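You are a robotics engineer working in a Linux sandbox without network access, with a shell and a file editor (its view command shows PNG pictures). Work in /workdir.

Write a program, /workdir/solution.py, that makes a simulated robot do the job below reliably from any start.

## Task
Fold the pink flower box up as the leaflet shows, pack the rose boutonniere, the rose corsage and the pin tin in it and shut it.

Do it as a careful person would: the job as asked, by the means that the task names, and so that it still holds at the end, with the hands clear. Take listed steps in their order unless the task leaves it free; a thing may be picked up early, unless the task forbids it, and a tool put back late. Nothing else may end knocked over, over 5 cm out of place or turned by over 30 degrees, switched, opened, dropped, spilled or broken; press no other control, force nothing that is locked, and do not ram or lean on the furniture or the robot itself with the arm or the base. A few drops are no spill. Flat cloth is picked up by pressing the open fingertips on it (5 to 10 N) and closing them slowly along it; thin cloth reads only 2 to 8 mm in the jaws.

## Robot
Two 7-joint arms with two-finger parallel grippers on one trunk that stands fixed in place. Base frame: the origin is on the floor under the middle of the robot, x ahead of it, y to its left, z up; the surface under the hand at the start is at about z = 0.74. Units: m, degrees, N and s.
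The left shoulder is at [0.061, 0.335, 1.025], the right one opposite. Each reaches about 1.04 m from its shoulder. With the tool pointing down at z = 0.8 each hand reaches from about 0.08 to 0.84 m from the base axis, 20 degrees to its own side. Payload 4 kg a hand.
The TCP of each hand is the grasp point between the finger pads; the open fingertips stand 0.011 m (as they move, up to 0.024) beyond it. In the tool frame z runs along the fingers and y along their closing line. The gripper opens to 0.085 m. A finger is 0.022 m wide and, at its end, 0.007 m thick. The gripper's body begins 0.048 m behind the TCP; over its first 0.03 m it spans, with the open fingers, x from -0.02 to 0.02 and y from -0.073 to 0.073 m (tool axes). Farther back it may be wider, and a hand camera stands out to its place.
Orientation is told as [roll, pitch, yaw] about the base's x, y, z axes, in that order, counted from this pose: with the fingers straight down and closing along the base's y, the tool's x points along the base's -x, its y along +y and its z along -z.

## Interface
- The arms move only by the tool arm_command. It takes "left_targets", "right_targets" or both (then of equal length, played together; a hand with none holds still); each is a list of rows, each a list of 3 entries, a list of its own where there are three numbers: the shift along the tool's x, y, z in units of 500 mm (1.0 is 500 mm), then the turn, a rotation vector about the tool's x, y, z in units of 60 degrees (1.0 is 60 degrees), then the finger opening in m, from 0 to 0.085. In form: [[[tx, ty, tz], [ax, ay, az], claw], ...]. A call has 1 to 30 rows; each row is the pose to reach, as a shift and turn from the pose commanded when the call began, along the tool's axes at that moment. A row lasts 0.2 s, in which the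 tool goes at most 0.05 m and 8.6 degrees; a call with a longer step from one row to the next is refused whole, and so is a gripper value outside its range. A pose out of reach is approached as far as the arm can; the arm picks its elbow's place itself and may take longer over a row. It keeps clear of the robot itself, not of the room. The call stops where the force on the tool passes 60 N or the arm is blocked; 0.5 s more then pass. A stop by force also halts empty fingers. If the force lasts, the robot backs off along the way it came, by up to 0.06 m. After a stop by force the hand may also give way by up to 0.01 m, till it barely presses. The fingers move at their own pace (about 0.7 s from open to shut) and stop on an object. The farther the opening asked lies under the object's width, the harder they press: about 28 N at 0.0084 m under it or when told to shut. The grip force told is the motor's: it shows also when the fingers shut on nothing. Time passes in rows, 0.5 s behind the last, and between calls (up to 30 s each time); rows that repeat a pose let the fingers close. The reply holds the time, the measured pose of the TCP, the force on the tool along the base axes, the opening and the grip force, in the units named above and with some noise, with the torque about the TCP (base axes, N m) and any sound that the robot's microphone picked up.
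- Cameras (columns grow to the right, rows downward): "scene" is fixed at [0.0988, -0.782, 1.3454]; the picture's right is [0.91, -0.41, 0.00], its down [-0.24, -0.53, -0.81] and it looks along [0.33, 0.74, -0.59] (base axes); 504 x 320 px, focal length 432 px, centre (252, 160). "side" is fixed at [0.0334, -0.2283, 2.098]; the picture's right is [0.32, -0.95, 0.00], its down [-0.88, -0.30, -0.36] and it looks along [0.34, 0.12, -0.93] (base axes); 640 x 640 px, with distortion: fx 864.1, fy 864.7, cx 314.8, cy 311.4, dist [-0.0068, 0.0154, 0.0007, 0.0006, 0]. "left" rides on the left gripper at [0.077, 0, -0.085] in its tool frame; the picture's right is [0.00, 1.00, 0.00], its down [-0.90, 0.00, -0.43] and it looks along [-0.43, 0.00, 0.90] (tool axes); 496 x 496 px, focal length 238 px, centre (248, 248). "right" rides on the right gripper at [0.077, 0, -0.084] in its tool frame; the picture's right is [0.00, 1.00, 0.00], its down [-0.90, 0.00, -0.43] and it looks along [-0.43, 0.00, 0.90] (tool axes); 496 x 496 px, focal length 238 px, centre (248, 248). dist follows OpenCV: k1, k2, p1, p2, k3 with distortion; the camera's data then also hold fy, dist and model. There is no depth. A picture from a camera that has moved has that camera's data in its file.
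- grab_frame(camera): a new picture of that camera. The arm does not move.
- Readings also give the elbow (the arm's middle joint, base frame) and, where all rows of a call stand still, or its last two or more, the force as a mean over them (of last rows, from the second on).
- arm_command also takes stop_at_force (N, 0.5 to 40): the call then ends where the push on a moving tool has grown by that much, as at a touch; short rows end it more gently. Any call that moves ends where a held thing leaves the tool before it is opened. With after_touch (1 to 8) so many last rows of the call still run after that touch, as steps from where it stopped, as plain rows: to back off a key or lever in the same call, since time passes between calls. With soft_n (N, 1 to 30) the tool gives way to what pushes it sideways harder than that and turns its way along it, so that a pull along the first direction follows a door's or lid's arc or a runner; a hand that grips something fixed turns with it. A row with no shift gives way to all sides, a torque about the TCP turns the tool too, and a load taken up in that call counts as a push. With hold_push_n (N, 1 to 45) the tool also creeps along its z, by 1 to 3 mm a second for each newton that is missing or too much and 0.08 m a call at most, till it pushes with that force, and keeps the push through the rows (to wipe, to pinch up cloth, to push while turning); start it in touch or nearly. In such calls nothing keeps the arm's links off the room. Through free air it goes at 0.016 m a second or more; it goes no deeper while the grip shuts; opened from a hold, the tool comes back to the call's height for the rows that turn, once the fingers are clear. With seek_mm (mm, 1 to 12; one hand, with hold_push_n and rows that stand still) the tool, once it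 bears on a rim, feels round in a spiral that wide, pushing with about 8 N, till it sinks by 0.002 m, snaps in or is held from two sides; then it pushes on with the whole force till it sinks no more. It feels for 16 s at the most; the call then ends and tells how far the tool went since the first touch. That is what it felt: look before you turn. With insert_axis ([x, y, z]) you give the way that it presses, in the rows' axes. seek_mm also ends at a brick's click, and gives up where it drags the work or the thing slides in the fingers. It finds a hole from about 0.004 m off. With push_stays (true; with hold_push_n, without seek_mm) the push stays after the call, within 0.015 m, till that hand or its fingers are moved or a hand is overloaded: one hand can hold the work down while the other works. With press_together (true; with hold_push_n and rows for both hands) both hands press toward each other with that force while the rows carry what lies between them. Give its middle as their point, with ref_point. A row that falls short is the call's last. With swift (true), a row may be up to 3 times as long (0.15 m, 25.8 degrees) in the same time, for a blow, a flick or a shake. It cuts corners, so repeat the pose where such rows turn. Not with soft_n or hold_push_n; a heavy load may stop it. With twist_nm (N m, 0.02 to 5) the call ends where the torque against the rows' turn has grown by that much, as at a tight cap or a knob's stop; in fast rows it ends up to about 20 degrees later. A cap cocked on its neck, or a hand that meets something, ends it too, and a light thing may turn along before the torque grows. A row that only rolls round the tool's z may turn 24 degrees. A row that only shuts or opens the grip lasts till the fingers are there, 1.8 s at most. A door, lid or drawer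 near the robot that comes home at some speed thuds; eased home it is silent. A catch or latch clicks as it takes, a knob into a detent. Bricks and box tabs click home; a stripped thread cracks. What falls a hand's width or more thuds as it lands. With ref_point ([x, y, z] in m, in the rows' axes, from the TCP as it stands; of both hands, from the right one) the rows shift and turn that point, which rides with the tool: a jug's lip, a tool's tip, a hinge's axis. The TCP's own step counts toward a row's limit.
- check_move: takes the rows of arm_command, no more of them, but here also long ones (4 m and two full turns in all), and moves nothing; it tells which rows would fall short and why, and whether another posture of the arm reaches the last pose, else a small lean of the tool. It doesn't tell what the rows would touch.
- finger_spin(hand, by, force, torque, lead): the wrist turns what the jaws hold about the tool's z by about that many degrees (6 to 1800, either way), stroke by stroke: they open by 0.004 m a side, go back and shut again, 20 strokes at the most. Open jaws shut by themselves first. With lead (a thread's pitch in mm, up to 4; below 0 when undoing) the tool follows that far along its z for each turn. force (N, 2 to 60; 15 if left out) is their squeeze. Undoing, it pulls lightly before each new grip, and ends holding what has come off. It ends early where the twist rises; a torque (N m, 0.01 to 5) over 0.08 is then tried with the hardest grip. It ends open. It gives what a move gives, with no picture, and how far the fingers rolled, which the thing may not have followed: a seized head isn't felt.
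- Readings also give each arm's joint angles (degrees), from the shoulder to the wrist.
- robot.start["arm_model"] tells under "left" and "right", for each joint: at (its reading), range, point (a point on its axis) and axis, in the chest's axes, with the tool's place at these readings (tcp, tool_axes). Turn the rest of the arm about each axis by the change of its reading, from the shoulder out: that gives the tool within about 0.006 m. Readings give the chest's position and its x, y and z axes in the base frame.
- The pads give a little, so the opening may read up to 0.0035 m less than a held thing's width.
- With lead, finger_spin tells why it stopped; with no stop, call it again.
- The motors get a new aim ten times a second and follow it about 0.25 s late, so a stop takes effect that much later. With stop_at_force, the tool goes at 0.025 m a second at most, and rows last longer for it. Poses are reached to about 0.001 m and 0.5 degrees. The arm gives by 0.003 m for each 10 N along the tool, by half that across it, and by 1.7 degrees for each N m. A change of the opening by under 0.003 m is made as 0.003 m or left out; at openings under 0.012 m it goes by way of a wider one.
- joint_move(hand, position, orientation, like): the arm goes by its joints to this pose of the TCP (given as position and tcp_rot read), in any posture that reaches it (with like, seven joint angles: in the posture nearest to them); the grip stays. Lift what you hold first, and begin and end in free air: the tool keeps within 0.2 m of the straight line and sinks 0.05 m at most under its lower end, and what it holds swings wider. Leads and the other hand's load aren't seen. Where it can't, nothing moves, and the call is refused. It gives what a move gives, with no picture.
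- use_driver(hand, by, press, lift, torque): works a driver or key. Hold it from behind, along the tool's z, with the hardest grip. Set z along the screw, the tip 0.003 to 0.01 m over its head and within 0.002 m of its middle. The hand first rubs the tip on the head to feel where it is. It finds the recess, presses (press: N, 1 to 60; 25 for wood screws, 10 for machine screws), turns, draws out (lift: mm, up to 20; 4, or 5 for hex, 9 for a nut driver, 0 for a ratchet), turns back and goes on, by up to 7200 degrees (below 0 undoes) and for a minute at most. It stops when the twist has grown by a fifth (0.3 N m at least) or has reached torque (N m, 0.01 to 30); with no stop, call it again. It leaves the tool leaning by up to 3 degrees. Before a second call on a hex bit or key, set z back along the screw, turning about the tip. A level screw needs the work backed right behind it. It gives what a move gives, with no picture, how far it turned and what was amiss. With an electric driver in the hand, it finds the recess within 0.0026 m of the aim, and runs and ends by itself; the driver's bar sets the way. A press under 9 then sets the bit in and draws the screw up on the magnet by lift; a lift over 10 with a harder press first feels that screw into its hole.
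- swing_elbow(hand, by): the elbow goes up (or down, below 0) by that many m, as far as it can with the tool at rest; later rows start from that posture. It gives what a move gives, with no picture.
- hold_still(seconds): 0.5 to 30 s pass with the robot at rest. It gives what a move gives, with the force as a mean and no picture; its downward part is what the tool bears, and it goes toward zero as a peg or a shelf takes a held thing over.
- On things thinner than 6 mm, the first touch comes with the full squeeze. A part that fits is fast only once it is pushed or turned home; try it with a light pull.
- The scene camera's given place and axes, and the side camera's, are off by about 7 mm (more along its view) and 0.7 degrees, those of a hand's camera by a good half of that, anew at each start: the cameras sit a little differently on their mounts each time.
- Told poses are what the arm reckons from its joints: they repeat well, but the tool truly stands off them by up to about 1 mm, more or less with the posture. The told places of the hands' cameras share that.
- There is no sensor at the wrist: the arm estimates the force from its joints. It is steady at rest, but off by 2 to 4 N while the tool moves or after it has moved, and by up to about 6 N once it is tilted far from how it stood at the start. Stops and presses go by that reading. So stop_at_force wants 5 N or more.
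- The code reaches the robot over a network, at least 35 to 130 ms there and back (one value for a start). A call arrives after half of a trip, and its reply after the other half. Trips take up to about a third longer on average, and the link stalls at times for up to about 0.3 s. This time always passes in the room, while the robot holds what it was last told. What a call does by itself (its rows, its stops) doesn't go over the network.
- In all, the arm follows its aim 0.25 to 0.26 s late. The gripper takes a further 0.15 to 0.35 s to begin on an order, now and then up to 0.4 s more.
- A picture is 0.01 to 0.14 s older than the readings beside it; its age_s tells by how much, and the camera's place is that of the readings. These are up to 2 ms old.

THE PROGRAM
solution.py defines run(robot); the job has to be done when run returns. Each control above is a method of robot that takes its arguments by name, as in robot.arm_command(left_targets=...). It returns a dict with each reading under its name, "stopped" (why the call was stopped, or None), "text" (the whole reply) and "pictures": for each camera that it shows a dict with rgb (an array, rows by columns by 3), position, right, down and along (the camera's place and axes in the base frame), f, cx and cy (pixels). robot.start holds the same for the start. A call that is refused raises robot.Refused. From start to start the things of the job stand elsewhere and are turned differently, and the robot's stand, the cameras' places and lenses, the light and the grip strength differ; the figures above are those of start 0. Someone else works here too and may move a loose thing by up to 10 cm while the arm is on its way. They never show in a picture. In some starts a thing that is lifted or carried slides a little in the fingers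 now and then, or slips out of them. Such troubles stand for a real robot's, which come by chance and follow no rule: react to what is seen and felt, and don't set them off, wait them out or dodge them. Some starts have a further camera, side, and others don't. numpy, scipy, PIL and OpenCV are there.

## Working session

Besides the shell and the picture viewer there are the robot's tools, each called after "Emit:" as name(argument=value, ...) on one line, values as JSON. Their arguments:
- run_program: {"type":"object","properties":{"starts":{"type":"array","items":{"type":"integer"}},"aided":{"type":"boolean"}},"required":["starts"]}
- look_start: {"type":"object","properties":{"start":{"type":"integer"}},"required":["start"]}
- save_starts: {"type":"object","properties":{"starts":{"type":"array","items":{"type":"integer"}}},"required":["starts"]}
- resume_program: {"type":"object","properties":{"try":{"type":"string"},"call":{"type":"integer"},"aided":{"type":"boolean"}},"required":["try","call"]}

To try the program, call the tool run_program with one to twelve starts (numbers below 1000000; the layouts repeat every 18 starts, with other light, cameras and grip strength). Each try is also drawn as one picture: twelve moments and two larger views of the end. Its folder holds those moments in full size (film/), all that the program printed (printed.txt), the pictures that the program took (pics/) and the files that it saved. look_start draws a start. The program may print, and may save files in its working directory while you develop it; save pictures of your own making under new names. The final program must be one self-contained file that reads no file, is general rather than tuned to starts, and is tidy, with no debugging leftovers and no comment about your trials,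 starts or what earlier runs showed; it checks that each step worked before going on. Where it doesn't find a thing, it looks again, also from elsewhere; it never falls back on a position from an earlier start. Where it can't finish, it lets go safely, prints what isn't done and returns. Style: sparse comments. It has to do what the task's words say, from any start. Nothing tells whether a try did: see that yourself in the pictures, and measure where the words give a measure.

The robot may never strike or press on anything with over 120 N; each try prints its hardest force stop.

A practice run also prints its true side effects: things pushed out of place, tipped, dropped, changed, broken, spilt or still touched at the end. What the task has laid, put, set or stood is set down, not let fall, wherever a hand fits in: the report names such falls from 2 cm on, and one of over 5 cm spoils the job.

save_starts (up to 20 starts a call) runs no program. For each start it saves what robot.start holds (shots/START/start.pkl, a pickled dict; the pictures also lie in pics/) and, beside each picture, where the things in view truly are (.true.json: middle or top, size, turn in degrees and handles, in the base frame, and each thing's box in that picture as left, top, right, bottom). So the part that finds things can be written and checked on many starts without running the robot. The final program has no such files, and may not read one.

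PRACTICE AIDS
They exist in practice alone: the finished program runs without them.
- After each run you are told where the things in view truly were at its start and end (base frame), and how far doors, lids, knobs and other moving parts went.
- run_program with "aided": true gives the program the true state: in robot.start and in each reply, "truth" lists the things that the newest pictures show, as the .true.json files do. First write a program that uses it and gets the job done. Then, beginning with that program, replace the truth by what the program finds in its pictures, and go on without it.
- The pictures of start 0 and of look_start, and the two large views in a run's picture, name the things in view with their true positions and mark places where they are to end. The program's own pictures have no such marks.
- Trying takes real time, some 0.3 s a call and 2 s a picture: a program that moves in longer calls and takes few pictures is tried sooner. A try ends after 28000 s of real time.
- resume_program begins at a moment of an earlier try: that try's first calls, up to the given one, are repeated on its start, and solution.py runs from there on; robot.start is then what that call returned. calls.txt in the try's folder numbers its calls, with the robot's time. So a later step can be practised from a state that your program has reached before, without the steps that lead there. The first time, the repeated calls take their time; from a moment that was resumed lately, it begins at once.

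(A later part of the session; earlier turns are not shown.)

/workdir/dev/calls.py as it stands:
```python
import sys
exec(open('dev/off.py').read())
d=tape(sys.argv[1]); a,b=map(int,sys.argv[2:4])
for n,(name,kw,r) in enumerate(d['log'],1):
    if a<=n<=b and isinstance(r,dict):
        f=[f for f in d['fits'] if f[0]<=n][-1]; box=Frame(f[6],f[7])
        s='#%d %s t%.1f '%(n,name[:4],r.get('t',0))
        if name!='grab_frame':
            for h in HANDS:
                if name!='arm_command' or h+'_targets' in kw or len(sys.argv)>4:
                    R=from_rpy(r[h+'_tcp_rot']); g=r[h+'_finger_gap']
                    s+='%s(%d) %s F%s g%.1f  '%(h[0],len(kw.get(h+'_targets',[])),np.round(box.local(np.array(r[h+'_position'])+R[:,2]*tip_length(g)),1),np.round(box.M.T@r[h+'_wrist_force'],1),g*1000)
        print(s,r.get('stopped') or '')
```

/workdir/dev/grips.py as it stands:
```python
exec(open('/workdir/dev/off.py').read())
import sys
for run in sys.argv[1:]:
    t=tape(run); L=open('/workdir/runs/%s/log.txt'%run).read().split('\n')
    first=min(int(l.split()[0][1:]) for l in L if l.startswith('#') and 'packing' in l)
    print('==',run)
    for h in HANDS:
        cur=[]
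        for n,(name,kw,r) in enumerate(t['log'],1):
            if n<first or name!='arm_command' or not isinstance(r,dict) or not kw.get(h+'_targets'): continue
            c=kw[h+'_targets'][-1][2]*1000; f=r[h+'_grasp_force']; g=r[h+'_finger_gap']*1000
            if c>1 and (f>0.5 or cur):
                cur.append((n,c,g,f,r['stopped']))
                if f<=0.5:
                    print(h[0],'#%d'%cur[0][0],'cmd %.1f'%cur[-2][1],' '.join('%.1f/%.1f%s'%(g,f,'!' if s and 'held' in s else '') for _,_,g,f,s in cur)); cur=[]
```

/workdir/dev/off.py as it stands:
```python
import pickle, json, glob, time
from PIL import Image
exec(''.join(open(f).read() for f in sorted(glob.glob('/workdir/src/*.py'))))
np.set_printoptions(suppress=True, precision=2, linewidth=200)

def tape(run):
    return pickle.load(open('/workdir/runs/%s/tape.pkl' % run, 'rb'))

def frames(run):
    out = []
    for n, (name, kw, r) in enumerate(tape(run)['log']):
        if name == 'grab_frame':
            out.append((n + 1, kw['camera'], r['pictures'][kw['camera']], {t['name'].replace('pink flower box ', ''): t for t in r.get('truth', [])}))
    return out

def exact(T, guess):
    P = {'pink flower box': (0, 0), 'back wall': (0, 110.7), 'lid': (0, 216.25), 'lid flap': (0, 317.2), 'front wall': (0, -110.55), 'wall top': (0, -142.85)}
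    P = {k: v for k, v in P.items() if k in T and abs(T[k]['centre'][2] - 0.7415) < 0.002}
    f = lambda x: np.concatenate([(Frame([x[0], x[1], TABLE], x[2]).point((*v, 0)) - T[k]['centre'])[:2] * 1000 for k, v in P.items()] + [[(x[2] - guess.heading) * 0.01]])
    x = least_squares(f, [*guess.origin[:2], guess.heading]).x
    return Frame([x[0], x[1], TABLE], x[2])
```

```bash
cd /workdir; cat src/30_bench.py; cat dev/c.sh; cat dev/harness.py
```

```text
# Places high over the table to look from: x, y to either side of the box, and the tilt outward.
LOOKOUTS = ((0.42, 0.32, 20), (0.42, 0.30, -5), (0.46, 0.52, 10), (0.46, 0.17, 10))
HIGH = TABLE + 0.38


class Bench:
    """Both hands and their cameras at the box. One hand comes from the box's front, the other from its lid."""

    def __init__(self, robot):
        self.arms = Arms(robot)
        self.mounts = {h: np.zeros(6) for h in HANDS}
        self.bias = {h: np.zeros(3) for h in HANDS}
        self.box = self.ground = self.holding = self.coming = None
        self.angles = {}
        self.packed = np.zeros(FLOOR.shape[:2], np.uint8)
        self.tilted, self.tried = 0.0, 0

    @property
    def front(self):
        return "right" if self.box.heading > 0 else "left"

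    @property
    def back(self):
        return other(self.front)

    def end(self, hand):
        return -1 if hand == self.front else 1

    def finger(self, hand, tip, lean=0.0, box=None):
        """Shut jaws, across the box, leaning toward the hand's own end as nearly by this much as the arm allows."""
        e, chain, poses = self.end(hand), self.arms.chain[hand], []
        for a in [lean] + sorted(range(-8, 40), key=lambda a: abs(a - lean)):
            corner = UP * 11 * (abs(sin(a)) - sin(lean))
            poses.append((box or self.box).pose(tip + corner, [0, -e * sin(a), -cos(a)], [0, e * cos(a), -sin(a)]))
            if not chain.strain(*poses[-1][:2]):
                break
        return min(poses, key=lambda pose: abs(chain.strain(*pose[:2])))

    def lead(self, hand, y, z, lean):
        """The same on the box's middle line, placed by the fingertips' leading edge."""
        return self.finger(hand, np.array([0, y + 11 * self.end(hand) * cos(lean), z - 11 * sin(lean)]), lean)

    def lengthwise(self, y, z, lean=0.0, gap=0.0):
        """The front hand with its jaws closing along the box, placed by the leading finger's outer corner."""
        u = np.array([0, cos(lean), sin(lean)])
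        return self.box.pose(np.array([0, y, z]) - u * (gap / 2 + FINGER), [0, sin(lean), -cos(lean)], AHEAD, gap / 1000)

    def astride(self, y, z, lean, gap):
        """The same, placed by the trailing finger's inner corner."""
        return self.lengthwise(y + (gap + FINGER) * cos(lean), z + (gap + FINGER) * sin(lean), lean, gap)

    def tip(self, hand, commanded=False):
        p, R = self.arms.cmd[hand] if commanded else self.arms.pose(hand)
        return self.box.local(p + R[:, 2] * tip_length(self.arms.claw[hand]))

    def force(self, hand):
        return self.box.M.T @ (self.arms.force(hand) - self.bias[hand])

    def tare(self, hand):
        self.bias[hand] = self.arms.force(hand)

    def nudge(self, hand, by, step=0.004):
        self.arms.shift(hand, self.box.M @ np.asarray(by, float) / 1000, step, rest=2)

    def bear(self, hand, want):
        for _ in range(4):
            miss = self.force(hand) - want
            if np.abs(miss).max() < 2.5:
                break
            self.nudge(hand, np.clip(miss * [0.7, 0.7, 0.5], -8, 8))

    def rise(self, hand, z):
        height = self.tip(hand, True)[2]
        if height < z:
            self.arms.lift(hand, self.arms.cmd[hand][0][2] + (z - height) / 1000)

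    def land(self, hand, pose_at):
        """Brings the fingertips down beside the card, till they just touch the table or, beyond its edge, a little lower."""
        self.arms.move({hand: [pose_at(200), pose_at(40)]})
        self.arms.move({hand: [pose_at(4)]}, rest=2, stop_at_force=9)
        self.tare(hand)
        self.nudge(hand, (0, 0, -4.5))
        for _ in range(4):
            if self.force(hand)[2] > (2 if self.tip(hand)[2] < 0 else 5):
                break
            self.nudge(hand, (0, 0, -1))

    def push_edge(self, hand, inward, newtons, farthest):
        """Pushes on till the card pushes back this hard; tells whether it did within so many mm."""
        start = self.tip(hand)
        for _ in range(12):
            miss = newtons + self.force(hand) @ inward
            if miss < 1.5:
                return True
            if (self.tip(hand) - start) @ inward > farthest:
                break
            self.nudge(hand, inward * min(0.6 * miss, 7.0))
        return False

    def ready(self, hand):
        """Lifts a hand off the box, to where its camera looks along it."""
        if self.holding and self.holding[0] == hand:
            self.holding = None
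        self.rise(hand, 90)
        self.rise(hand, 200)
        p, R, _ = self.finger(hand, (0, -130, 200) if hand == self.front else (0, 300, 230), 20)
        self.arms.travel(hand, p, R)
        if self.arms.claw[hand] and hand != self.arms.carrier:
            self.arms.grip(hand, 0)

    def hands_off(self):
        if self.holding:
            self.ready(self.holding[0])

    def hold(self, hand, y, want):
        """Presses the card down on its middle line with this force."""
        if self.holding != (hand, y):
            self.hands_off()
            self.ready(other(hand))
            self.arms.travel(hand, *self.finger(hand, (0, y, 200), 20)[:2])
            self.arms.move({hand: [self.finger(hand, (0, y, 90), 20)]}, rest=1)
            self.locate(self.look_both())
            self.arms.move({hand: [self.finger(hand, (0, y, 70), 20), self.finger(hand, (0, y, 12), 20)]}, rest=2, stop_at_force=9)
            self.tare(hand)
            self.nudge(hand, (0, 0, -9))
            self.holding = hand, y
            self.bear(hand, want)
            self.locate([self.look(other(hand))])
            if np.linalg.norm(self.tip(hand)[:2] - (0, y)) > 10:
                raise Trouble("the box has moved")
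        self.bear(hand, want)

    def withdraw(self):
        """Backs both hands off along their fingers and lifts them well over the box."""
        self.holding = None
        for hand in HANDS:
            p, R = self.arms.cmd[hand]
            if p[2] < TABLE + 0.24:
                with suppress(OutOfReach):
                    self.arms.move({hand: [(self.arms.chain[hand].within(p - 0.07 * R[:, 2], R), R, self.arms.claw[hand])]})
                with suppress(OutOfReach):
                    self.arms.lift(hand, max(TABLE + 0.26, self.arms.cmd[hand][0][2]))

    def look(self, hand):
        return View(self.arms.robot.grab_frame(camera=hand)["pictures"][hand], hand, self.mounts)

    def look_both(self):
        return [self.look(hand) for hand in HANDS]

    def survey(self, lookout=LOOKOUTS[0], go=None):
        x, y, tilt = lookout
        A, middle = self.arms, np.clip(self.box.origin[1], -0.08, 0.08) if self.box else 0
        for hand in sorted(HANDS, key=lambda h: A.cmd[h][0][1] * A.chain[h].side):
            (go or A.travel)(hand, np.array([x, middle + y * A.chain[hand].side, HIGH]), aim([sin(tilt), 0, -cos(tilt)], AHEAD))
            if A.claw[hand] and hand != self.arms.carrier:
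                A.grip(hand, 0)
        return self.look_both()

    def fit(self, views, box, angles):
        """Only the creases of a tray that isn't locked yet may have changed for good."""
        locked = angles.get("front") == 90
        loose = [name for name in angles if not locked and (name in ("front", "inner") or name[0] == "side")]
        sprung = [name for name in angles if name in ("back", "lid", "flap") or name[0] == "wing"]
        box, fitted, found = fit_box(views, box, angles, loose + sprung)
        return box, {**angles, **{name: fitted[name] for name in loose}}, found

    def locate(self, views):
        """Brings the box's place up to date; a single picture counts only where it shows a clear shift."""
        box, angles, found = self.fit(views, self.box, self.angles)
        if found < 0.5:
            raise Trouble("the box isn't seen where it should be")
        if len(views) > 1 or np.linalg.norm(box.origin - self.box.origin) > 0.005:
            self.box, self.angles = box, angles

    def confirm(self, hand, folded, slack):
        """Looks whether the creases have stayed at these angles rather than the slack ones."""
        angles = {**self.angles, **folded}
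        self.rise(hand, 90)
        self.rise(hand, 200)
        counts = self.look(hand).shows_out(self.box, angles, slack)
        self.ready(hand)
        card, seen = counts + self.look(hand).shows_out(self.box, angles, slack)
        if card >= 0.4 * seen:
            raise Trouble("the card hasn't stayed as it was folded")
        self.angles = angles

    def find_box(self):
        """Looks for the box all over the table, as it was last seen or as the work in hand would leave it."""
        near, headings = (self.box.origin, self.box.heading + np.arange(-36, 37, 6)) if self.box else ((0.5, 0, TABLE), range(0, 360, 6))
        for lookout in LOOKOUTS:
            views = self.survey(lookout)
            states = [self.angles] + ([{**self.angles, **self.coming}] if self.coming else [])
            box, angles, found = max((self.fit(views, search_box(views, near, a, headings), a) for a in states), key=lambda fit: fit[2])
            if found > 0.5:
                self.box, self.angles = box, angles
                return views
        raise Trouble("the box isn't to be seen")
#!/bin/bash
python3 /workdir/dev/calls.py "$@" | grep -v grab | sed 's/arm_ t[0-9.]* //; s/g0.0//g; s/  */ /g; s/\[ /[/g' | cut -c1-140


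import pickle, os


class Tape:
    def __init__(self, robot, resume):
        self.robot, self.log, self.old, self.n = robot, [], [], 0
        self.Refused = robot.Refused
        self.start = robot.start
        self.T = {}
        if resume:
            d = pickle.load(open('/workdir/runs/%s/tape.pkl' % resume[0], 'rb'))
            self.start, self.old = d['start'], d['log'][:resume[1]]

    def __getattr__(self, name):
        def call(**kw):
            if self.n < len(self.old):
                nm, okw, r = self.old[self.n]
                if nm != name or str(okw)[:4000] != str(kw)[:4000]:
                    if not getattr(Tape, 'warned', 0) or nm != name:
                        _print('TAPE MISMATCH at', self.n + 1, nm, name, 'of', len(self.old)); Tape.warned = 1
            else:
                try:
                    r = getattr(self.robot, name)(**kw)
                except self.Refused as e:
                    r = ('refused', str(e))
            self.n += 1
            self.log.append((name, kw, r))
            if isinstance(r, tuple):
                print('REFUSED', name, r[1][:300])
                raise self.Refused(r[1])
            if name == 'grab_frame':
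                for t in r.get('truth', []):
                    self.T[t['name'].replace('pink flower box ', '')] = dict(t, call=self.n)
            extra = [l[:170] for l in r['text'].split('\n') if not l.startswith(('stops so far', 't:', 'left_', 'right_', 'chest')) and 'joints allow' not in l and l.strip() not in ('', 'taken')]
            if extra and name != 'check_move':
                print('  #%d' % self.n, *extra)
            return r
        return call

    def save(self):
        pickle.dump({'start': self.start, 'log': self.log, 'fits': FITS}, open('tape.pkl', 'wb'))


_print = print
TAPE = None
FITS = []


def print(*a):
    if TAPE is None or TAPE.n >= len(TAPE.old):
        with open('log.txt', 'a') as f:
            _print(*a, file=f)
        if str(a[0]).startswith(('Trouble', 'Not', 'The box', '   items')):
            _print('#%d' % TAPE.n, *[str(x)[:130] for x in a])


def short(n):
    return n if n == 'lid' else ''.join(w[0] for w in n.split())


def fresh(k):
    return {n: t for n, t in TAPE.T.items() if t['call'] > TAPE.n - k}


def tell(box, k=2):
    T = fresh(k)
    b = T.get('pink flower box')
    s = ' '.join('%s=%.0f' % (short(n), t['now']) for n, t in sorted(T.items()) if abs(t.get('now', 0)) > 1.5)
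    if b:
        s += ' | off %s %.1f t%s' % (np.round(box.local(b['centre'])[:2], 1), (b['yaw'] + 90 - box.heading + 90) % 180 - 90, b['tilt'])
    return s


def say(job, tag, hands=HANDS):
    A = job.arms
    print('#%d' % TAPE.n, tag, *['%s %s F%s g%.1f' % (h[0], np.round(job.tip(h), 1), np.round(job.box.M.T @ A.force(h), 1), A.gap(h) * 1000) for h in hands])


def peek(job, *cams):
    for c in cams or ('side',):
        try:
            TAPE.grab_frame(camera=c)
        except TAPE.Refused:
            pass
    print('   #%d T' % TAPE.n, tell(job.box, len(cams) or 1))


_fit_box = fit_box


def fit_box(views, box, angles, free=(), mounts=None):
    r = _fit_box(views, box, angles, free, mounts)
    FITS.append((TAPE.n, len(views), box.origin, box.heading, angles, free, r[0].origin, r[0].heading, r[1], r[2], dict(views[0].mounts)))
    print('  #%d fit%d %.2f' % (TAPE.n, len(views), r[2]), np.round(r[0].origin[:2], 3), '%.1f' % r[0].heading,
          *['%s=%.0f' % (n if isinstance(n, str) else n[0][0] + '-+'[n[1] > 0], r[1][n]) for n in free], '| T', tell(r[0], min(2, len(views))),
          *([np.round(m, 1) for m in mounts.values()] if mounts else []))
    return r


_shows_out = View.shows_out


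def shows_out(self, box, angles, rival):
    folded = cv2.dilate(self.silhouette(box, slabs(angles).values()), np.ones((7, 7), np.uint8))
    region = (self.silhouette(box, slabs({**angles, **rival}).values()) > folded) & (self.clear > 0)
    print('  #%d out %d/%d | T' % (TAPE.n, self.pink[region].sum(), region.sum()), tell(box, 1))
    return _shows_out(self, box, angles, rival)


View.shows_out = shows_out
_spot_items = spot_items


def spot_items(view, box, angles, item, look):
    r = _spot_items(view, box, angles, item, look)
    t = TAPE.T.get(item.name)
    if r:
        print('  #%d spot' % TAPE.n, view.hand, *['%s %.0f l%.0f' % (np.round(p[:2], 3), bearing(a), l) for p, a, l, _ in r], '| T', t and (t['centre'], t['yaw'], t['tilt']))
    return r


_newly = newly_covered


def newly_covered(view, box, item, packed):
    m = _newly(view, box, item, packed)
    t = TAPE.T.get(item.name)
    s = m is not None and sighting(item, box.point(FLOOR[m > 0]))
    print('  #%d tray' % TAPE.n, s and '%d %s %.0f l%.0f' % (m.sum(), np.round(box.local(s.spot)[:2]), bearing(s.axis), s.length), '| T', t and (np.round(box.local(t['centre'])), t['yaw'], t['tilt']))
    return m


_plan_slide = plan_slide


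def plan_slide(ground, box, shoulders):
    r = _plan_slide(ground, box, shoulders)
    if r:
        print('  plan', np.round(r[-1].origin[:2], 3), r[-1].heading, len(r), 'edge %.3f' % ground.edge)
    return r


_attempt = Job.attempt


def attempt(self, name, step):
    print('#%d t=%.0f' % (TAPE.n, self.arms.last['t']), name)
    ok = _attempt(self, name, step)
    if name.startswith(('packing', 'shutting')):
        print('   items', *['%s %s t%s' % (i.name[5:9], np.round(self.box.local(TAPE.T[i.name]['centre'])), TAPE.T[i.name]['tilt']) for i in ITEMS if i.name in fresh(4)])
    if STOP and name.startswith(STOP):
        raise SystemExit
    return ok


Job.attempt = attempt
_run = run



def jump(job):
    """Rebuilds the job's state at the resumed call without replaying the steps."""
    d = pickle.load(open('/workdir/runs/%s/tape.pkl' % RESUME[0], 'rb'))
    job.find_blank()
    A, n = job.arms, RESUME[1]
    A.last = TAPE.start
    A.cmd = {h: A.pose(h) for h in HANDS}
    for name, kw, r in TAPE.old:
        if isinstance(r, tuple) or name in ('grab_frame', 'hold_still'):
            continue
        A.last = r
        if name == 'joint_move':
            A.cmd[kw['hand']] = np.array(kw['position']), from_rpy(kw['orientation'])
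        for h in HANDS:
            if kw.get(h + '_targets'):
                (p, R), (t, a, A.claw[h]) = A.cmd[h], kw[h + '_targets'][-1]
                A.cmd[h] = p + R @ t * 0.5, R @ Rot.from_rotvec(np.array(a) * math.radians(60)).as_matrix()
            if r['stopped']:
                A.cmd[h] = A.pose(h)
    TAPE.log, TAPE.n = list(TAPE.old), n
    FITS[:] = [f for f in d['fits'] if f[0] <= n]
    f = [f for f in d['fits'] if f[0] > n][0]
    job.box, job.angles = Frame(f[2], f[3]), dict(f[4])
    for k in job.angles:
        if k in ('back', 'flap') or k[0] == 'wing':
            job.angles[k] = {'back': 38, 'flap': 64}.get(k, 86)
    job.angles.pop('lid', 0)
    for h in HANDS:
        if job.tip(h)[2] < 20:
            job.holding = h, None


_steps = Job.steps


def steps(self):
    all = _steps(self)
    if JUMP:
        jump(self)
        all = all[[n.startswith(JUMP) for n, _ in all].index(True):]
    return all


Job.steps = steps


def run(robot):
    global TAPE
    np.set_printoptions(suppress=True, linewidth=200)
    TAPE = Tape(robot, RESUME)
    try:
        _run(TAPE)
    except SystemExit:
        pass
    finally:
        TAPE.save()
```

```bash
cd /workdir; dev/c.sh 061_start1 438 463 all; grep -n -A25 "shutting" runs/061_start1/log.txt | cut -c1-200 | head -40; ls runs/061_start1 runs/061_start1/film
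```

```text
#438 l(0) [-53.3 319.1 357. ] F[0.6 -0.8 0.3] r(3) [-0.8 -59. 215.3] F[-0.5 -0.1 0.8] g59.8 
#439 l(0) [-53.3 319.1 356.9] F[0.2 -1.6 0.4] r(14) [-24.9 -320.8 361.5] F[0.1 -0.3 1.2] g59.8 
#440 l(0) [-53.2 319.1 356.9] F[0.1 -1.5 0.4] r(6) [-22.8 -320.3 356.7] F[-0.3 -0.9 1.8] 
#441 l(2) [-53.3 319.1 356.9] F[0.3 -1.6 0.5] r(0) [-22.8 -320.3 356.7] F[-0.3 -1.1 1.6] 
#444 l(0) [-53.5 318.4 357. ] F[-0.5 -1.7 -1.1] r(15) [0.7 -129.5 199.8] F[-0.6 -0. 0.4] 
#445 l(14) [-0.4 301.2 229.5] F[1.1 -0.7 0.3] r(0) [0.7 -129.5 199.7] F[-0.6 0.7 -0.2] 
#446 l(9) [-0.7 235.5 91.2] F[3.1 1.8 -1. ] r(0) [0.7 -129.5 199.6] F[0.2 0.8 -0.7] 
#447 l(0) [-0.6 235.8 91.5] F[2.7 1.2 -0.9] r(15) [0.5 -91.5 40.3] F[-0.7 0.1 0.2] 
#448 l(18) [-0.8 121. 101.4] F[2.4 1.3 0.2] r(0) [0.4 -91.6 40.3] F[-0.8 -0.3 0.3] 
#449 l(18) [3.4 61.6 83.8] F[-0.3 22.5 13.8] r(0) [2.3 -99.6 40.3] F[-0.4 -15.4 1.5] 
#450 l(0) [-0.5 48. 76.8] F[1.2 -1.1 1.6] r(10) [0.3 -109.3 115.6] F[-1.2 0. 0.8] 
#451 l(0) [-0.6 48.1 76.8] F[1.2 -1.1 1.3] r(6) [0.3 -89.9 101.8] F[-0.8 -0.4 0.3] 
#452 l(0) [-0.6 48.1 76.8] F[1.3 -1.2 1.1] r(6) [0.6 -66.1 89.2] F[0.9 -0.4 -0.7] 
#453 l(12) [-0.8 44.3 65.1] F[1.7 -0.8 0. ] r(12) [0.1 -77.9 67.1] F[0.6 0.2 1. ] 
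#454 l(0) [-0.7 44.4 65.2] F[1.6 -0.9 0.2] r(11) [0.5 -70.4 118.8] F[-0.1 -0.4 0.6] 
#455 l(0) [-0.7 44.7 65.2] F[1.7 0.5 0.1] r(12) [0.8 -70.3 62.7] F[-0.2 -1.3 2.4] 
#456 l(0) [-0.7 44.7 65.3] F[0.5 1.7 0.3] r(3) [0.7 -70.7 57.4] F[-0.2 -2.4 0.9] 
#457 hold t839.6 l(0) [-0.6 44.5 65.5] F[0.5 1.5 0.2] r(0) [0.8 -70.4 57.8] F[-0.2 -2.6 0.9] 
#458 l(0) [-0.7 44.1 65.3] F[1.2 -0.3 -0.4] r(5) [0.5 -70.8 200.2] F[0.4 -0.2 0.4] 
#459 l(5) [0. 44.3 200.8] F[0.4 -0.9 1. ] r(0) [0.6 -71. 199.4] F[0.2 -0.5 0.8] 
#460 l(14) [-53.7 318. 356.7] F[-0.3 -0.1 -0.7] r(0) [0.2 -70.7 199.6] F[0. -1. -0.2] 
#461 l(0) [-53.7 318.1 356.5] F[0.5 -0.8 0.8] r(15) [-21.3 -320.5 357.5] F[-0.2 -1.1 0.2] 
80:#438 t=784 shutting the lid
81-  #443 fit2 0.97 [0.466 0.002] 87.2 back=40 w-=86 w+=90 flap=64 | T bw=40 fw=90 iw=97 lbe=86 lfe=90 llw=82 lf=64 rfe=90 rlw=86 wt=82 | off [ 0.5 -0.8] -0.2 t0
82-  #463 fit2 0.13 [ 0.466 -0.021] 87.5 back=88 w-=86 w+=86 flap=89 lid=91 | T fw=90 iw=97 lfe=90 llw=81 ls=90 lid=16 lf=72 rfe=90 rlw=86 rs=89 wt=82 | off [ -1.6 -98.7] -0.5 t0
83-  #463 out 38/51 | T fw=90 iw=97 lfe=90 llw=81 ls=90 lid=16 lf=72 rfe=90 rlw=86 rs=89 wt=82 | off [ -1.6 -98.7] -0.5 t0
84-  #463 out 0/4 | T fw=90 iw=97 lfe=90 llw=81 ls=90 lid=16 lf=72 rfe=90 rlw=86 rs=89 wt=82 | off [ -1.6 -98.7] -0.5 t0
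85:Trouble in shutting the lid: the lid hasn't stayed shut
86-  #467 fit2 0.14 [ 0.311 -0.167] 46.7 back=35 w-=86 w+=86 flap=64 | T fw=90 iw=97 lfe=90 llw=81 ls=90 lid=16 lf=72 rfe=90 rlw=86 rs=89 wt=82 | off [ 76.1 136.7] 40.3 t0
87-  #467 fit2 0.52 [ 0.462 -0.105] 87.1 back=76 w-=-218 w+=87 flap=64 lid=95 | T fw=90 iw=97 lfe=90 llw=81 ls=90 lid=16 lf=72 rfe=90 rlw=86 rs=89 wt=82 | off [ -0.9 -15.5] -0.1 t0
88-  #471 fit2 0.60 [ 0.46  -0.122] 86.9 back=52 w-=86 w+=86 flap=64 lid=117 | T bw=42 fw=90 iw=97 lbe=86 lfe=90 llw=81 lid=16 lf=72 rfe=90 rlw=86 wt=82 | off [-0.1  1.8] 0.1 t0
89-  #491 fit2 0.17 [ 0.461 -0.164] 84.3 back=88 w-=86 w+=86 flap=89 lid=91 | T fw=90 iw=97 lfe=90 llw=80 ls=89 lid=18 lf=79 rfe=90 rlw=86 rs=89 wt=83 | off [  1.7 -88.7] 2.7 t0
90-  #491 out 0/0 | T fw=90 iw=97 lfe=90 llw=80 ls=89 lid=18 lf=79 rfe=90 rlw=86 rs=89 wt=83 | off [  1.7 -88.7] 2.7 t0
91-  #491 out 0/15 | T fw=90 iw=97 lfe=90 llw=80 ls=89 lid=18 lf=79 rfe=90 rlw=86 rs=89 wt=83 | off [  1.7 -88.7] 2.7 t0
92:Trouble in shutting the lid: the lid hasn't stayed shut
93-  #495 fit2 0.46 [ 0.455 -0.244] 86.7 back=67 w-=-31 w+=-564 flap=70 lid=97 | T fw=90 iw=97 lfe=90 llw=80 ls=89 lid=18 lf=79 rfe=90 rlw=86 rs=89 wt=83 | off [-0.7 -8.3] 0.3 t0
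94-  #495 fit2 0.46 [ 0.455 -0.244] 86.7 back=67 w-=-31 w+=-564 flap=70 lid=97 | T fw=90 iw=97 lfe=90 llw=80 ls=89 lid=18 lf=79 rfe=90 rlw=86 rs=89 wt=83 | off [-0.7 -8.3] 0.3 t0
95-  #499 fit2 0.17 [ 0.426 -0.231] 117.6 back=97 w-=83 w+=86 flap=64 lid=60 | T fw=90 iw=97 lfe=90 llw=80 ls=89 lid=18 lf=79 rfe=90 rlw=86 rs=89 wt=83 | off [ 15.1 -31.9] -30.6 t0
96-  #499 fit2 0.17 [ 0.426 -0.231] 117.6 back=97 w-=83 w+=86 flap=64 lid=60 | T fw=90 iw=97 lfe=90 llw=80 ls=89 lid=18 lf=79 rfe=90 rlw=86 rs=89 wt=83 | off [ 15.1 -31.9] -30.6 t0
97-  #503 fit2 0.82 [ 0.455 -0.253] 86.7 back=95 w-=86 w+=86 flap=64 lid=76 | T fw=90 iw=97 lfe=90 rfe=90 wt=83 | off [-1.2  0.9] 0.3 t0
98-  #503 fit2 0.82 [ 0.455 -0.253] 86.7 back=95 w-=86 w+=86 flap=64 lid=76 | T fw=90 iw=97 lfe=90 rfe=90 wt=83 | off [-1.2  0.9] 0.3 t0
99-  #507 fit2 0.55 [ 0.455 -0.243] 86.7 back=78 w-=-4 w+=-583 flap=76 lid=88 | T fw=90 iw=97 lfe=90 llw=80 ls=89 lid=18 lf=79 rfe=90 rlw=86 rs=89 wt=83 | off [-0.6 -9.1] 0.3 t0
100-  #527 fit2 0.07 [ 0.465 -0.243] 79.4 back=88 w-=86 w+=86 flap=89 lid=91 | T fw=90 iw=96 lbe=86 lfe=90 llw=79 ls=89 lid=18 lf=78 rfe=90 rlw=86 wt=83 | off [   6.8 -134.7] 6.6 t0
101-  #527 out 0/0 | T fw=90 iw=96 lbe=86 lfe=90 llw=79 ls=89 lid=18 lf=78 rfe=90 rlw=86 wt=83 | off [   6.8 -134.7] 6.6 t0
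102-  #527 out 45/57 | T fw=90 iw=96 lbe=86 lfe=90 llw=79 ls=89 lid=18 lf=78 rfe=90 rlw=86 wt=83 | off [   6.8 -134.7] 6.6 t0
103:Trouble in shutting the lid: the lid hasn't stayed shut
104-  #531 fit2 0.09 [ 0.435 -0.354] 124.7 back=88 w-=86 w+=86 flap=66 lid=59 | T fw=90 iw=96 lbe=86 lfe=90 llw=79 ls=89 lid=18 lf=78 rfe=90 rlw=86 wt=83 | off [ -3.9 -25.8] -38.7 t0
105-  #531 fit2 0.09 [ 0.435 -0.354] 124.7 back=88 w-=86 w+=86 flap=66 lid=59 | T fw=90 iw=96 lbe=86 lfe=90 llw=79 ls=89 lid=18 lf=78 rfe=90 rlw=86 wt=83 | off [ -3.9 -25.8] -38.7 t0
106-  #535 fit2 0.11 [ 0.439 -0.31 ] 109.1 back=79 w-=86 w+=87 flap=64 lid=44 | T fw=90 iw=96 lbe=86 lfe=90 llw=79 ls=89 lid=18 lf=78 rfe=90 rlw=86 wt=83 | off [-14.2 -65.9] -23.1 t0
107-  #535 fit2 0.11 [ 0.439 -0.31 ] 109.1 back=79 w-=86 w+=87 flap=64 lid=44 | T fw=90 iw=96 lbe=86 lfe=90 llw=79 ls=89 lid=18 lf=78 rfe=90 rlw=86 wt=83 | off [-14.2 -65.9] -23.1 t0
108-  #539 fit2 0.46 [ 0.452 -0.292] 87.7 back=80 w-=86 w+=85 flap=64 lid=60 | T fw=90 iw=96 lfe=90 ls=89 lf=78 rfe=90 rlw=86 rs=89 wt=83 | off [ -1.3 -84.6] -1.7 t0
109-  #539 fit2 0.46 [ 0.452 -0.292] 87.7 back=80 w-=86 w+=85 flap=64 lid=60 | T fw=90 iw=96 lfe=90 ls=89 lf=78 rfe=90 rlw=86 rs=89 wt=83 | off [ -1.3 -84.6] -1.7 t0
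110-  #543 fit2 0.58 [ 0.448 -0.366] 85.9 back=68 w-=86 w+=89 flap=64 lid=60 | T bw=44 iw=96 lbe=86 llw=79 ls=89 lid=18 lf=78 rbe=86 rlw=86 rs=89 wt=83 | off [  0.2 -10.8] 0.1 t0
111-  #543 fit2 0.58 [ 0.448 -0.366] 85.9 back=68 w-=86 w+=89 flap=64 lid=60 | T bw=44 iw=96 lbe=86 llw=79 ls=89 lid=18 lf=78 rbe=86 rlw=86 rs=89 wt=83 | off [  0.2 -10.8] 0.1 t0
112-  #547 fit2 0.72 [ 0.446 -0.378] 86.0 back=72 w-=86 w+=86 flap=64 lid=92 | T fw=90 iw=96 lbe=86 lfe=90 llw=79 ls=89 lid=18 lf=78 rfe=90 rlw=86 wt=83 | off [0.7 0.7] -0.0 t0
113-  #567 fit2 0.54 [ 0.466 -0.361] 85.9 back=89 w-=86 w+=86 flap=89 lid=89 | T bw=44 iw=96 lbe=86 llw=78 ls=89 lid=18 lf=76 rbe=86 rlw=86 rs=89 wt=83 | off [ -18.2 -144. ] 0.1 t0
114-  #567 out 0/0 | T bw=44 iw=96 lbe=86 llw=78 ls=89 lid=18 lf=76 rbe=86 rlw=86 rs=89 wt=83 | off [ -18.2 -144. ] 0.1 t0
115-  #567 out 724/763 | T bw=44 iw=96 lbe=86 llw=78 ls=89 lid=18 lf=76 rbe=86 rlw=86 rs=89 wt=83 | off [ -18.2 -144. ] 0.1 t0
116:Trouble in shutting the lid: the lid hasn't stayed shut
117-   items bout [  23. -148.   16.] t3 cors [   2. -176.   18.] t0 in [  -2. -119.   13.] t0
118:Not done: shutting the lid
runs/061_start1:
calls.txt
film
film.png
log.txt
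pics
printed.txt
solution.py
tape.pkl

runs/061_start1/film:
00_0s.png
01_48s.png
02_81s.png
03_118s.png
04_175s.png
05_254s.png
06_354s.png
07_491s.png
08_681s.png
09_798s.png
10_937s.png
11_1074s.png
```

```bash
cd /workdir; dev/c.sh 061_start2 434 459 all; grep -n -A12 "shutting" runs/061_start2/log.txt | cut -c1-200 | head -40; echo; dev/c.sh 061_start3 433 460 all;  grep -n -A12 "shutting" runs/061_start3/log.txt | cut -c1-200; python3 dev/grips.py 061_start3
```

```text
#434 l(0) [-14.7 -316.9 356.7] F[-0.5 -2. 0.5] r(3) [-0.1 61.1 215. ] F[-1.1 0.2 1.1] g60.3 
#435 l(0) [-14.7 -316.8 356.6] F[-0.4 -2.3 0.7] r(15) [-38. 322.4 363. ] F[-1.1 -0.3 0. ] g60.3 
#436 l(0) [-14.8 -316.8 356.7] F[-0.5 -2.2 0.7] r(6) [-36. 322.4 357.8] F[-1.2 -0.3 -0.2] 
#437 l(2) [-14.8 -316.8 356.7] F[-0.3 -2.2 0.8] r(0) [-36. 322.4 357.8] F[-1.1 -0.1 -0.1] 
#440 l(15) [0.5 -129.9 199.6] F[-0.7 -1. 1.4] r(0) [-35.9 321.8 357.8] F[0. -0.1 0.4] 
#441 l(0) [0.5 -130. 199.6] F[0.3 -2.2 0.8] r(14) [0.2 300.1 230.1] F[-0.3 1.9 2. ] 
#442 l(0) [0.5 -130. 199.5] F[-1. -1.3 0.4] r(9) [0.7 236.2 92.4] F[0.6 2.2 0.1] 
#443 l(15) [0.2 -92.3 40.7] F[2.4 -2.1 -0.3] r(0) [-0.2 235.5 92.4] F[1.1 2.3 -0.9] 
#444 l(0) [0.2 -92.5 40.7] F[2.4 -2.5 -0.2] r(18) [-0.2 120.8 101.4] F[-0.6 2.8 0.5] 
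#445 l(0) [2.8 -101.6 40.4] F[0.4 -14.6 0.3] r(18) [4.3 59.7 84.3] F[-1.2 23. 17.7] 
#446 l(10) [0.8 -110.1 115.7] F[0.9 -1.6 1.2] r(0) [0.3 47.5 77.4] F[-1.6 2. 3.4] 
#447 l(6) [0.8 -90. 101.9] F[-0.7 -0.9 1.4] r(0) [0.3 47.6 77.4] F[-1.6 2. 3.5] 
#448 l(6) [0.4 -66.3 89.8] F[0.3 -1.7 0. ] r(0) [0.3 47.5 77.4] F[-1.7 2. 3.6] 
#449 l(12) [0.1 -78. 66.9] F[0.3 -0.6 1.6] r(12) [-0.1 44.2 66. ] F[-1.1 1. 1.3] 
#450 l(11) [0.4 -70.7 119.3] F[-0.6 -1.6 0.1] r(0) [0. 44.2 66.1] F[-0.9 1.3 1.5] 
#451 l(12) [0.2 -71. 62.2] F[-0.2 -1.8 4.1] r(0) [0. 44.3 66.2] F[-1.9 3.2 1.8] 
#452 l(3) [-0. -71.2 57.8] F[-1.6 -3.2 1.8] r(0) [0.4 43.9 66.1] F[-1.8 2.8 1.4] 
#453 hold t817.6 l(0) [0.2 -71.1 57.9] F[-1.6 -3.2 1.5] r(0) [0.3 43.9 66.1] F[-1.6 3.1 1.6] 
#454 l(5) [0.9 -70.9 200.6] F[-1.5 -1.8 -0.3] r(0) [0.3 43.6 65.5] F[0.3 0.8 1. ] 
#455 l(0) [1.1 -70.8 199.8] F[-1.5 -1.7 -0.3] r(5) [0. 43.5 199.5] F[-1.7 -0.2 0.4] 
#456 l(0) [1. -70.8 199.8] F[-1.8 -1. 0.5] r(14) [-36.1 322.6 356.6] F[0.1 -0.9 0.8] 
#457 l(15) [-14.5 -318. 357.3] F[0.7 -1. -0.1] r(0) [-35.9 322.4 356.5] F[0.1 -1. 1.3] 
80:#434 t=763 shutting the lid
81-  #439 fit2 0.96 [0.454 0.083] -88.1 back=39 w-=86 w+=89 flap=64 | T bw=39 fw=90 iw=98 lfe=90 llw=86 lf=63 rbe=86 rfe=90 rlw=82 wt=82 | off [1.4 1.3] 0.1 t0
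82-  #459 fit2 0.17 [0.456 0.124] -87.5 back=88 w-=86 w+=86 flap=89 lid=91 | T fw=90 iw=97 lfe=90 llw=86 ls=90 lid=16 lf=76 rfe=90 rlw=80 rs=89 wt=82 | off [  0.3 -89.2] -0.5 t0
83-  #459 out 0/21 | T fw=90 iw=97 lfe=90 llw=86 ls=90 lid=16 lf=76 rfe=90 rlw=80 rs=89 wt=82 | off [  0.3 -89.2] -0.5 t0
84-  #459 out 0/1 | T fw=90 iw=97 lfe=90 llw=86 ls=90 lid=16 lf=76 rfe=90 rlw=80 rs=89 wt=82 | off [  0.3 -89.2] -0.5 t0
85:Trouble in shutting the lid: the lid hasn't stayed shut
86-  #463 fit2 0.23 [0.341 0.284] -59.7 back=30 w-=86 w+=86 flap=34 | T fw=90 iw=97 lfe=90 llw=86 ls=90 lid=16 lf=76 rfe=90 rlw=80 rs=89 wt=82 | off [ 60.3 117.2] -28.3 t0
87-  #463 fit2 0.08 [0.43 0.18] -123.5 back=85 w-=92 w+=73 flap=61 lid=59 | T fw=90 iw=97 lfe=90 llw=86 ls=90 lid=16 lf=76 rfe=90 rlw=80 rs=89 wt=82 | off [ -0.1 -39.3] 35.5 t0
88-  #467 fit2 0.11 [0.317 0.312] -56.7 back=21 w-=86 w+=86 flap=31 | T fw=90 iw=97 lfe=90 llw=86 ls=90 lid=16 lf=76 rfe=90 rlw=80 rs=89 wt=82 | off [ 58.7 157.5] -31.3 t0
89-  #467 fit2 0.09 [0.422 0.183] -128.5 back=104 w-=86 w+=84 flap=85 lid=24 | T fw=90 iw=97 lfe=90 llw=86 ls=90 lid=16 lf=76 rfe=90 rlw=80 rs=89 wt=82 | off [  4.3 -42.1] 40.5 t0
90-  #471 fit2 1.00 [0.451 0.215] -88.4 back=38 w-=86 w+=86 flap=64 | T wt=82 | off [1.  1.8] 0.4 t0
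91-  #471 fit2 1.00 [0.451 0.215] -88.4 back=80 w-=86 w+=87 flap=64 lid=60 | T wt=82 | off [1.3 1.8] 0.4 t0
92-  #475 fit2 0.49 [0.451 0.216] -88.1 back=41 w-=105 w+=84 flap=64 | T fw=90 iw=97 lfe=90 llw=86 ls=90 lid=16 lf=76 rfe=90 rlw=80 rs=89 wt=82 | off [0.7 2.6] 0.1 t0
93:Trouble in shutting the lid: the box isn't seen where it should be
94-  #479 fit2 0.91 [0.45  0.215] -88.1 back=50 w-=86 w+=87 flap=63 | T fw=90 iw=97 lfe=90 llw=86 ls=90 lid=16 lf=76 rfe=90 rlw=80 rs=89 wt=82 | off [1.9 2.3] 0.1 t0
95-  #479 fit2 0.22 [0.433 0.18 ] -111.9 back=84 w-=103 w+=84 flap=56 lid=56 | T fw=90 iw=97 lfe=90 llw=86 ls=90 lid=16 lf=76 rfe=90 rlw=80 rs=89 wt=82 | off [  5.1 -37.7] 23.9 t0
96-  #483 fit2 0.49 [0.451 0.216] -88.2 back=42 w-=105 w+=85 flap=64 | T fw=90 iw=97 lfe=90 llw=86 ls=90 lid=16 lf=76 rfe=90 rlw=80 rs=89 wt=82 | off [0.8 2.6] 0.2 t0
97:Trouble in shutting the lid: the box isn't seen where it should be
98-  #487 fit2 0.83 [0.45  0.215] -88.1 back=50 w-=86 w+=87 flap=63 | T fw=90 iw=97 lfe=90 llw=86 ls=90 lid=16 lf=76 rfe=90 rlw=80 rs=89 wt=82 | off [1.8 2.3] 0.1 t0
99-  #487 fit2 0.09 [0.45  0.158] -132.2 back=83 w-=86 w+=107 flap=65 lid=60 | T fw=90 iw=97 lfe=90 llw=86 ls=90 lid=16 lf=76 rfe=90 rlw=80 rs=89 wt=82 | off [-35.9 -42.4] 44.2 t0
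100-  #491 fit2 0.57 [0.451 0.216] -88.3 back=43 w-=99 w+=85 flap=64 | T fw=90 iw=97 lfe=90 llw=86 ls=90 lid=16 lf=76 rfe=90 rlw=80 rs=89 wt=82 | off [0.9 2.7] 0.3 t0
101-  #511 fit2 0.11 [0.459 0.216] -82.0 back=88 w-=78 w+=86 flap=89 lid=91 | T fw=90 iw=97 lfe=90 llw=86 ls=90 lid=18 lf=79 rfe=90 rlw=79 rs=89 wt=82 | off [   6.4 -127.5] -6.0 t0
102-  #511 out 8/28 | T fw=90 iw=97 lfe=90 llw=86 ls=90 lid=18 lf=79 rfe=90 rlw=79 rs=89 wt=82 | off [   6.4 -127.5] -6.0 t0
103-  #511 out 0/0 | T fw=90 iw=97 lfe=90 llw=86 ls=90 lid=18 lf=79 rfe=90 rlw=79 rs=89 wt=82 | off [   6.4 -127.5] -6.0 t0
104:Trouble in shutting the lid: the lid hasn't stayed shut
105-   items bout [  19. -151.   16.] t3 cors [  -1. -178.   18.] t1 in [  -5. -122.   13.] t0
106:Not done: shutting the lid

#433 l(0) [-36.2 319.9 357.5] F[-0.1 -1.1 -0.7] r(3) [-0. -59.5 214.9] F[1.3 2.6 1.8] g60.1 
#434 l(0) [-36.2 320. 357.5] F[0.6 -0.9 -1. ] r(14) [-20. -320.5 362.6] F[1.4 2.7 0. ] g60.1 
#435 l(0) [-36.2 320. 357.5] F[0.7 -0.9 -1. ] r(6) [-18. -320.3 357.4] F[1.4 2.7 0.1] 
#436 l(2) [-36.2 320. 357.5] F[0.7 -0.9 -1. ] r(0) [-18. -320.3 357.4] F[1.4 2.7 0.1] 
#439 l(0) [-36.4 319.4 357.4] F[1.1 -1.9 -1. ] r(15) [0.4 -129.8 199.7] F[-0.8 0.5 -1.3] 
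#440 l(14) [-0.2 300.4 229.6] F[-0.7 -0.4 0.9] r(0) [0.3 -130.4 199.5] F[1.1 1.2 0.7] 
#441 l(9) [-0.5 235.2 92.4] F[-0.5 -0.9 -1.5] r(0) [0.3 -130.3 199.5] F[1. -0.4 0.5] 
#442 l(0) [-0.4 235.7 92.7] F[-0.5 -1. -1.6] r(15) [0.3 -92.4 40.1] F[1.5 -2.3 1.3] 
#443 l(18) [-0.3 120.8 101.5] F[-1. 0.1 -1.1] r(0) [0.3 -92.6 40.1] F[1.6 -2.4 1.3] 
#444 l(18) [0.7 48.1 78.6] F[0.6 2.1 2.9] r(0) [0.7 -93.5 40.5] F[2. -4. 0.6] 
#445 l(0) [-0.1 47.6 78.3] F[0.9 -0.1 2. ] r(10) [0.5 -110.8 115.4] F[1.1 -0.4 1.9] 
#446 l(0) [-0.1 47.7 78.3] F[0.9 0.5 2.2] r(6) [0.3 -90.9 102.2] F[1.8 -2.1 1.7] 
#447 l(0) [0.1 47.9 78.3] F[1.6 2. 1.9] r(6) [0.7 -67.5 89.9] F[-2.3 -2.6 3.2] 
#448 l(12) [0.1 43. 69.8] F[-0.9 0.9 7.5] r(12) [0.3 -78.8 66.8] F[-0.3 0.4 2.5] 
#449 l(0) [0.2 43. 68.5] F[-0.3 -0. 4.8] r(11) [0.7 -70.8 120. ] F[2.1 0.9 1.8] 
#450 l(0) [0. 44.4 65.9] F[-0.4 -0.6 1.3] r(12) [0.6 -71. 62.5] F[-0.6 0.4 5.1] 
#451 l(0) [-0.1 44.4 65.8] F[-0.4 -0.6 1.3] r(3) [0.7 -71. 61.8] F[-2.5 -0.7 11.1] 
#452 hold t846.6 l(0) [-0.1 44.4 65.9] F[-0.3 -0.6 1.3] r(0) [0.8 -71. 61.8] F[-2.3 -0.5 11. ] 
#453 l(0) [0. 44.4 65.8] F[-0.3 -0.9 1. ] r(5) [0.3 -70.7 199.9] F[0.8 0.6 1.9] 
#454 l(5) [0.2 44.2 200.4] F[0.2 -1.2 -0.5] r(0) [0.4 -70.7 199.6] F[0.8 0.7 2.1] 
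#455 l(14) [-36.1 319.6 357. ] F[-0.2 -0. -0.8] r(0) [0.4 -70.5 199.7] F[-0. 1.4 1.8] 
#456 l(0) [-36.1 319.4 356.9] F[0.5 -0.2 -0.5] r(15) [-16.7 -320.5 357.7] F[-1.1 1.3 1.1] 
82:#433 t=791 shutting the lid
83-  #438 fit2 0.94 [ 0.455 -0.057] 88.4 back=40 w-=86 w+=89 flap=64 | T bw=40 fw=90 iw=98 lbe=86 lfe=90 llw=86 lf=64 rfe=90 rlw=85 wt=81 | off [0.2 0.7] -0.4 t0
84-  #458 fit2 0.84 [ 0.453 -0.06 ] 88.1 back=88 w-=86 w+=86 flap=89 lid=91 | T bw=88 fw=90 iw=98 lbe=90 lfe=90 lf=88 rbe=90 rfe=90 wt=81 | off [ 1.6 -0.1] -0.1 t0
85-  #458 out 0/1717 | T bw=88 fw=90 iw=98 lbe=90 lfe=90 lf=88 rbe=90 rfe=90 wt=81 | off [ 1.6 -0.1] -0.1 t0
86-  #458 out 0/20 | T bw=88 fw=90 iw=98 lbe=90 lfe=90 lf=88 rbe=90 rfe=90 wt=81 | off [ 1.6 -0.1] -0.1 t0
87-   items bout [17. -1. 16.] t3 cors [  4. -39.  18.] t0 in [ 1. 47. 13.] t0
88-The box is folded, packed and shut.
== 061_start3
l #388 cmd 41.2 48.4/2.5 45.5/1.9! 45.5/2.4 43.7/6.4 43.7/7.1 43.7/6.7 43.7/6.1 43.7/6.2 43.7/5.7 43.7/6.5 60.8/0.1
r #357 cmd 8.5 10.9/7.6 10.9/7.9 10.9/8.0 10.9/7.4 10.9/7.6 10.9/8.0 10.9/8.1 10.9/7.7 22.1/0.1
r #421 cmd 47.0 49.7/17.8 49.7/17.8 49.7/17.6 49.7/17.5 49.7/17.7 49.7/18.1 49.7/18.5 60.1/0.1
```

```bash
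cd /workdir; for d in runs/0[4-6]*_start*; do l=$(grep -A1 "shutting the lid" $d/log.txt 2>/dev/null | grep -m1 fit2 | grep -o "llw=[0-9]*\|rlw=[0-9]*" | tr '\n' ' '); [ -n "$l" ] && echo $d $l $(grep -c "Trouble in shutting" $d/log.txt); done; grep -n -A7 "folding a lid wing" runs/061_start1/log.txt | cut -c1-170
```

```text
runs/047_start0 llw=86 rlw=85 0
runs/047_start14 llw=86 rlw=86 2
runs/047_start15 llw=85 rlw=85 0
runs/047_start17 llw=86 rlw=89 0
runs/047_start22 llw=86 rlw=86 0
runs/048_start14 llw=86 rlw=86 0
runs/049_start14 llw=86 rlw=86 0
runs/061_start1 llw=82 rlw=86 4
runs/061_start12 llw=87 rlw=86 0
runs/061_start2 llw=86 rlw=82 4
runs/061_start3 llw=86 rlw=85 0
runs/061_start5 llw=86 rlw=87 0
runs/061_start7 llw=86 rlw=86 0
45:#244 t=448 folding a lid wing
46-  #269 out 0/3092 | T bw=38 iw=98 lbe=86 lfe=90 llw=82 ls=90 rbe=85 rs=89 wt=82 | off [ 0.  17.8] 0.6 t38
47-  #272 out 0/99 | T bw=38 fw=90 iw=98 lbe=86 lfe=90 llw=82 rbe=85 rfe=90 wt=82 | off [ 0.  17.8] 0.6 t38
48:#272 t=498 folding a lid wing
49-  #280 fit2 0.77 [ 0.465 -0.001] 87.6 back=37 w-=87 | T bw=38 fw=90 iw=98 lbe=86 llw=82 ls=90 rbe=85 rs=89 wt=82 | off [ 0.4 18.2] 0.4 t38
50-  #287 fit1 0.99 [ 0.465 -0.001] 87.3 back=35 w-=86 | T bw=38 iw=98 lbe=86 llw=82 ls=90 rbe=85 rs=89 wt=82 | off [-0.2 18.4] 0.7 t38
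51-  #304 out 0/2809 | T bw=38 iw=98 lbe=86 llw=82 ls=90 rbe=85 rlw=86 rs=89 wt=82 | off [ 0.4 18.2] 0.4 t38
52-  #307 out 0/1320 | T bw=38 iw=98 lbe=86 llw=82 ls=90 rbe=85 rlw=86 rs=89 wt=82 | off [ 0.4 18.2] 0.4 t38
53-#307 t=557 folding the lid flap
54-  #325 out 0/2959 | T bw=38 iw=98 lbe=86 llw=82 ls=90 lf=64 rbe=85 rlw=86 rs=89 wt=82 | off [ 0.4 18.2] 0.4 t38
55-  #328 out 0/4848 | T bw=38 iw=97 lbe=86 llw=82 ls=90 lf=64 rbe=85 rlw=86 rs=89 wt=82 | off [ 0.4 18.2] 0.4 t38
```

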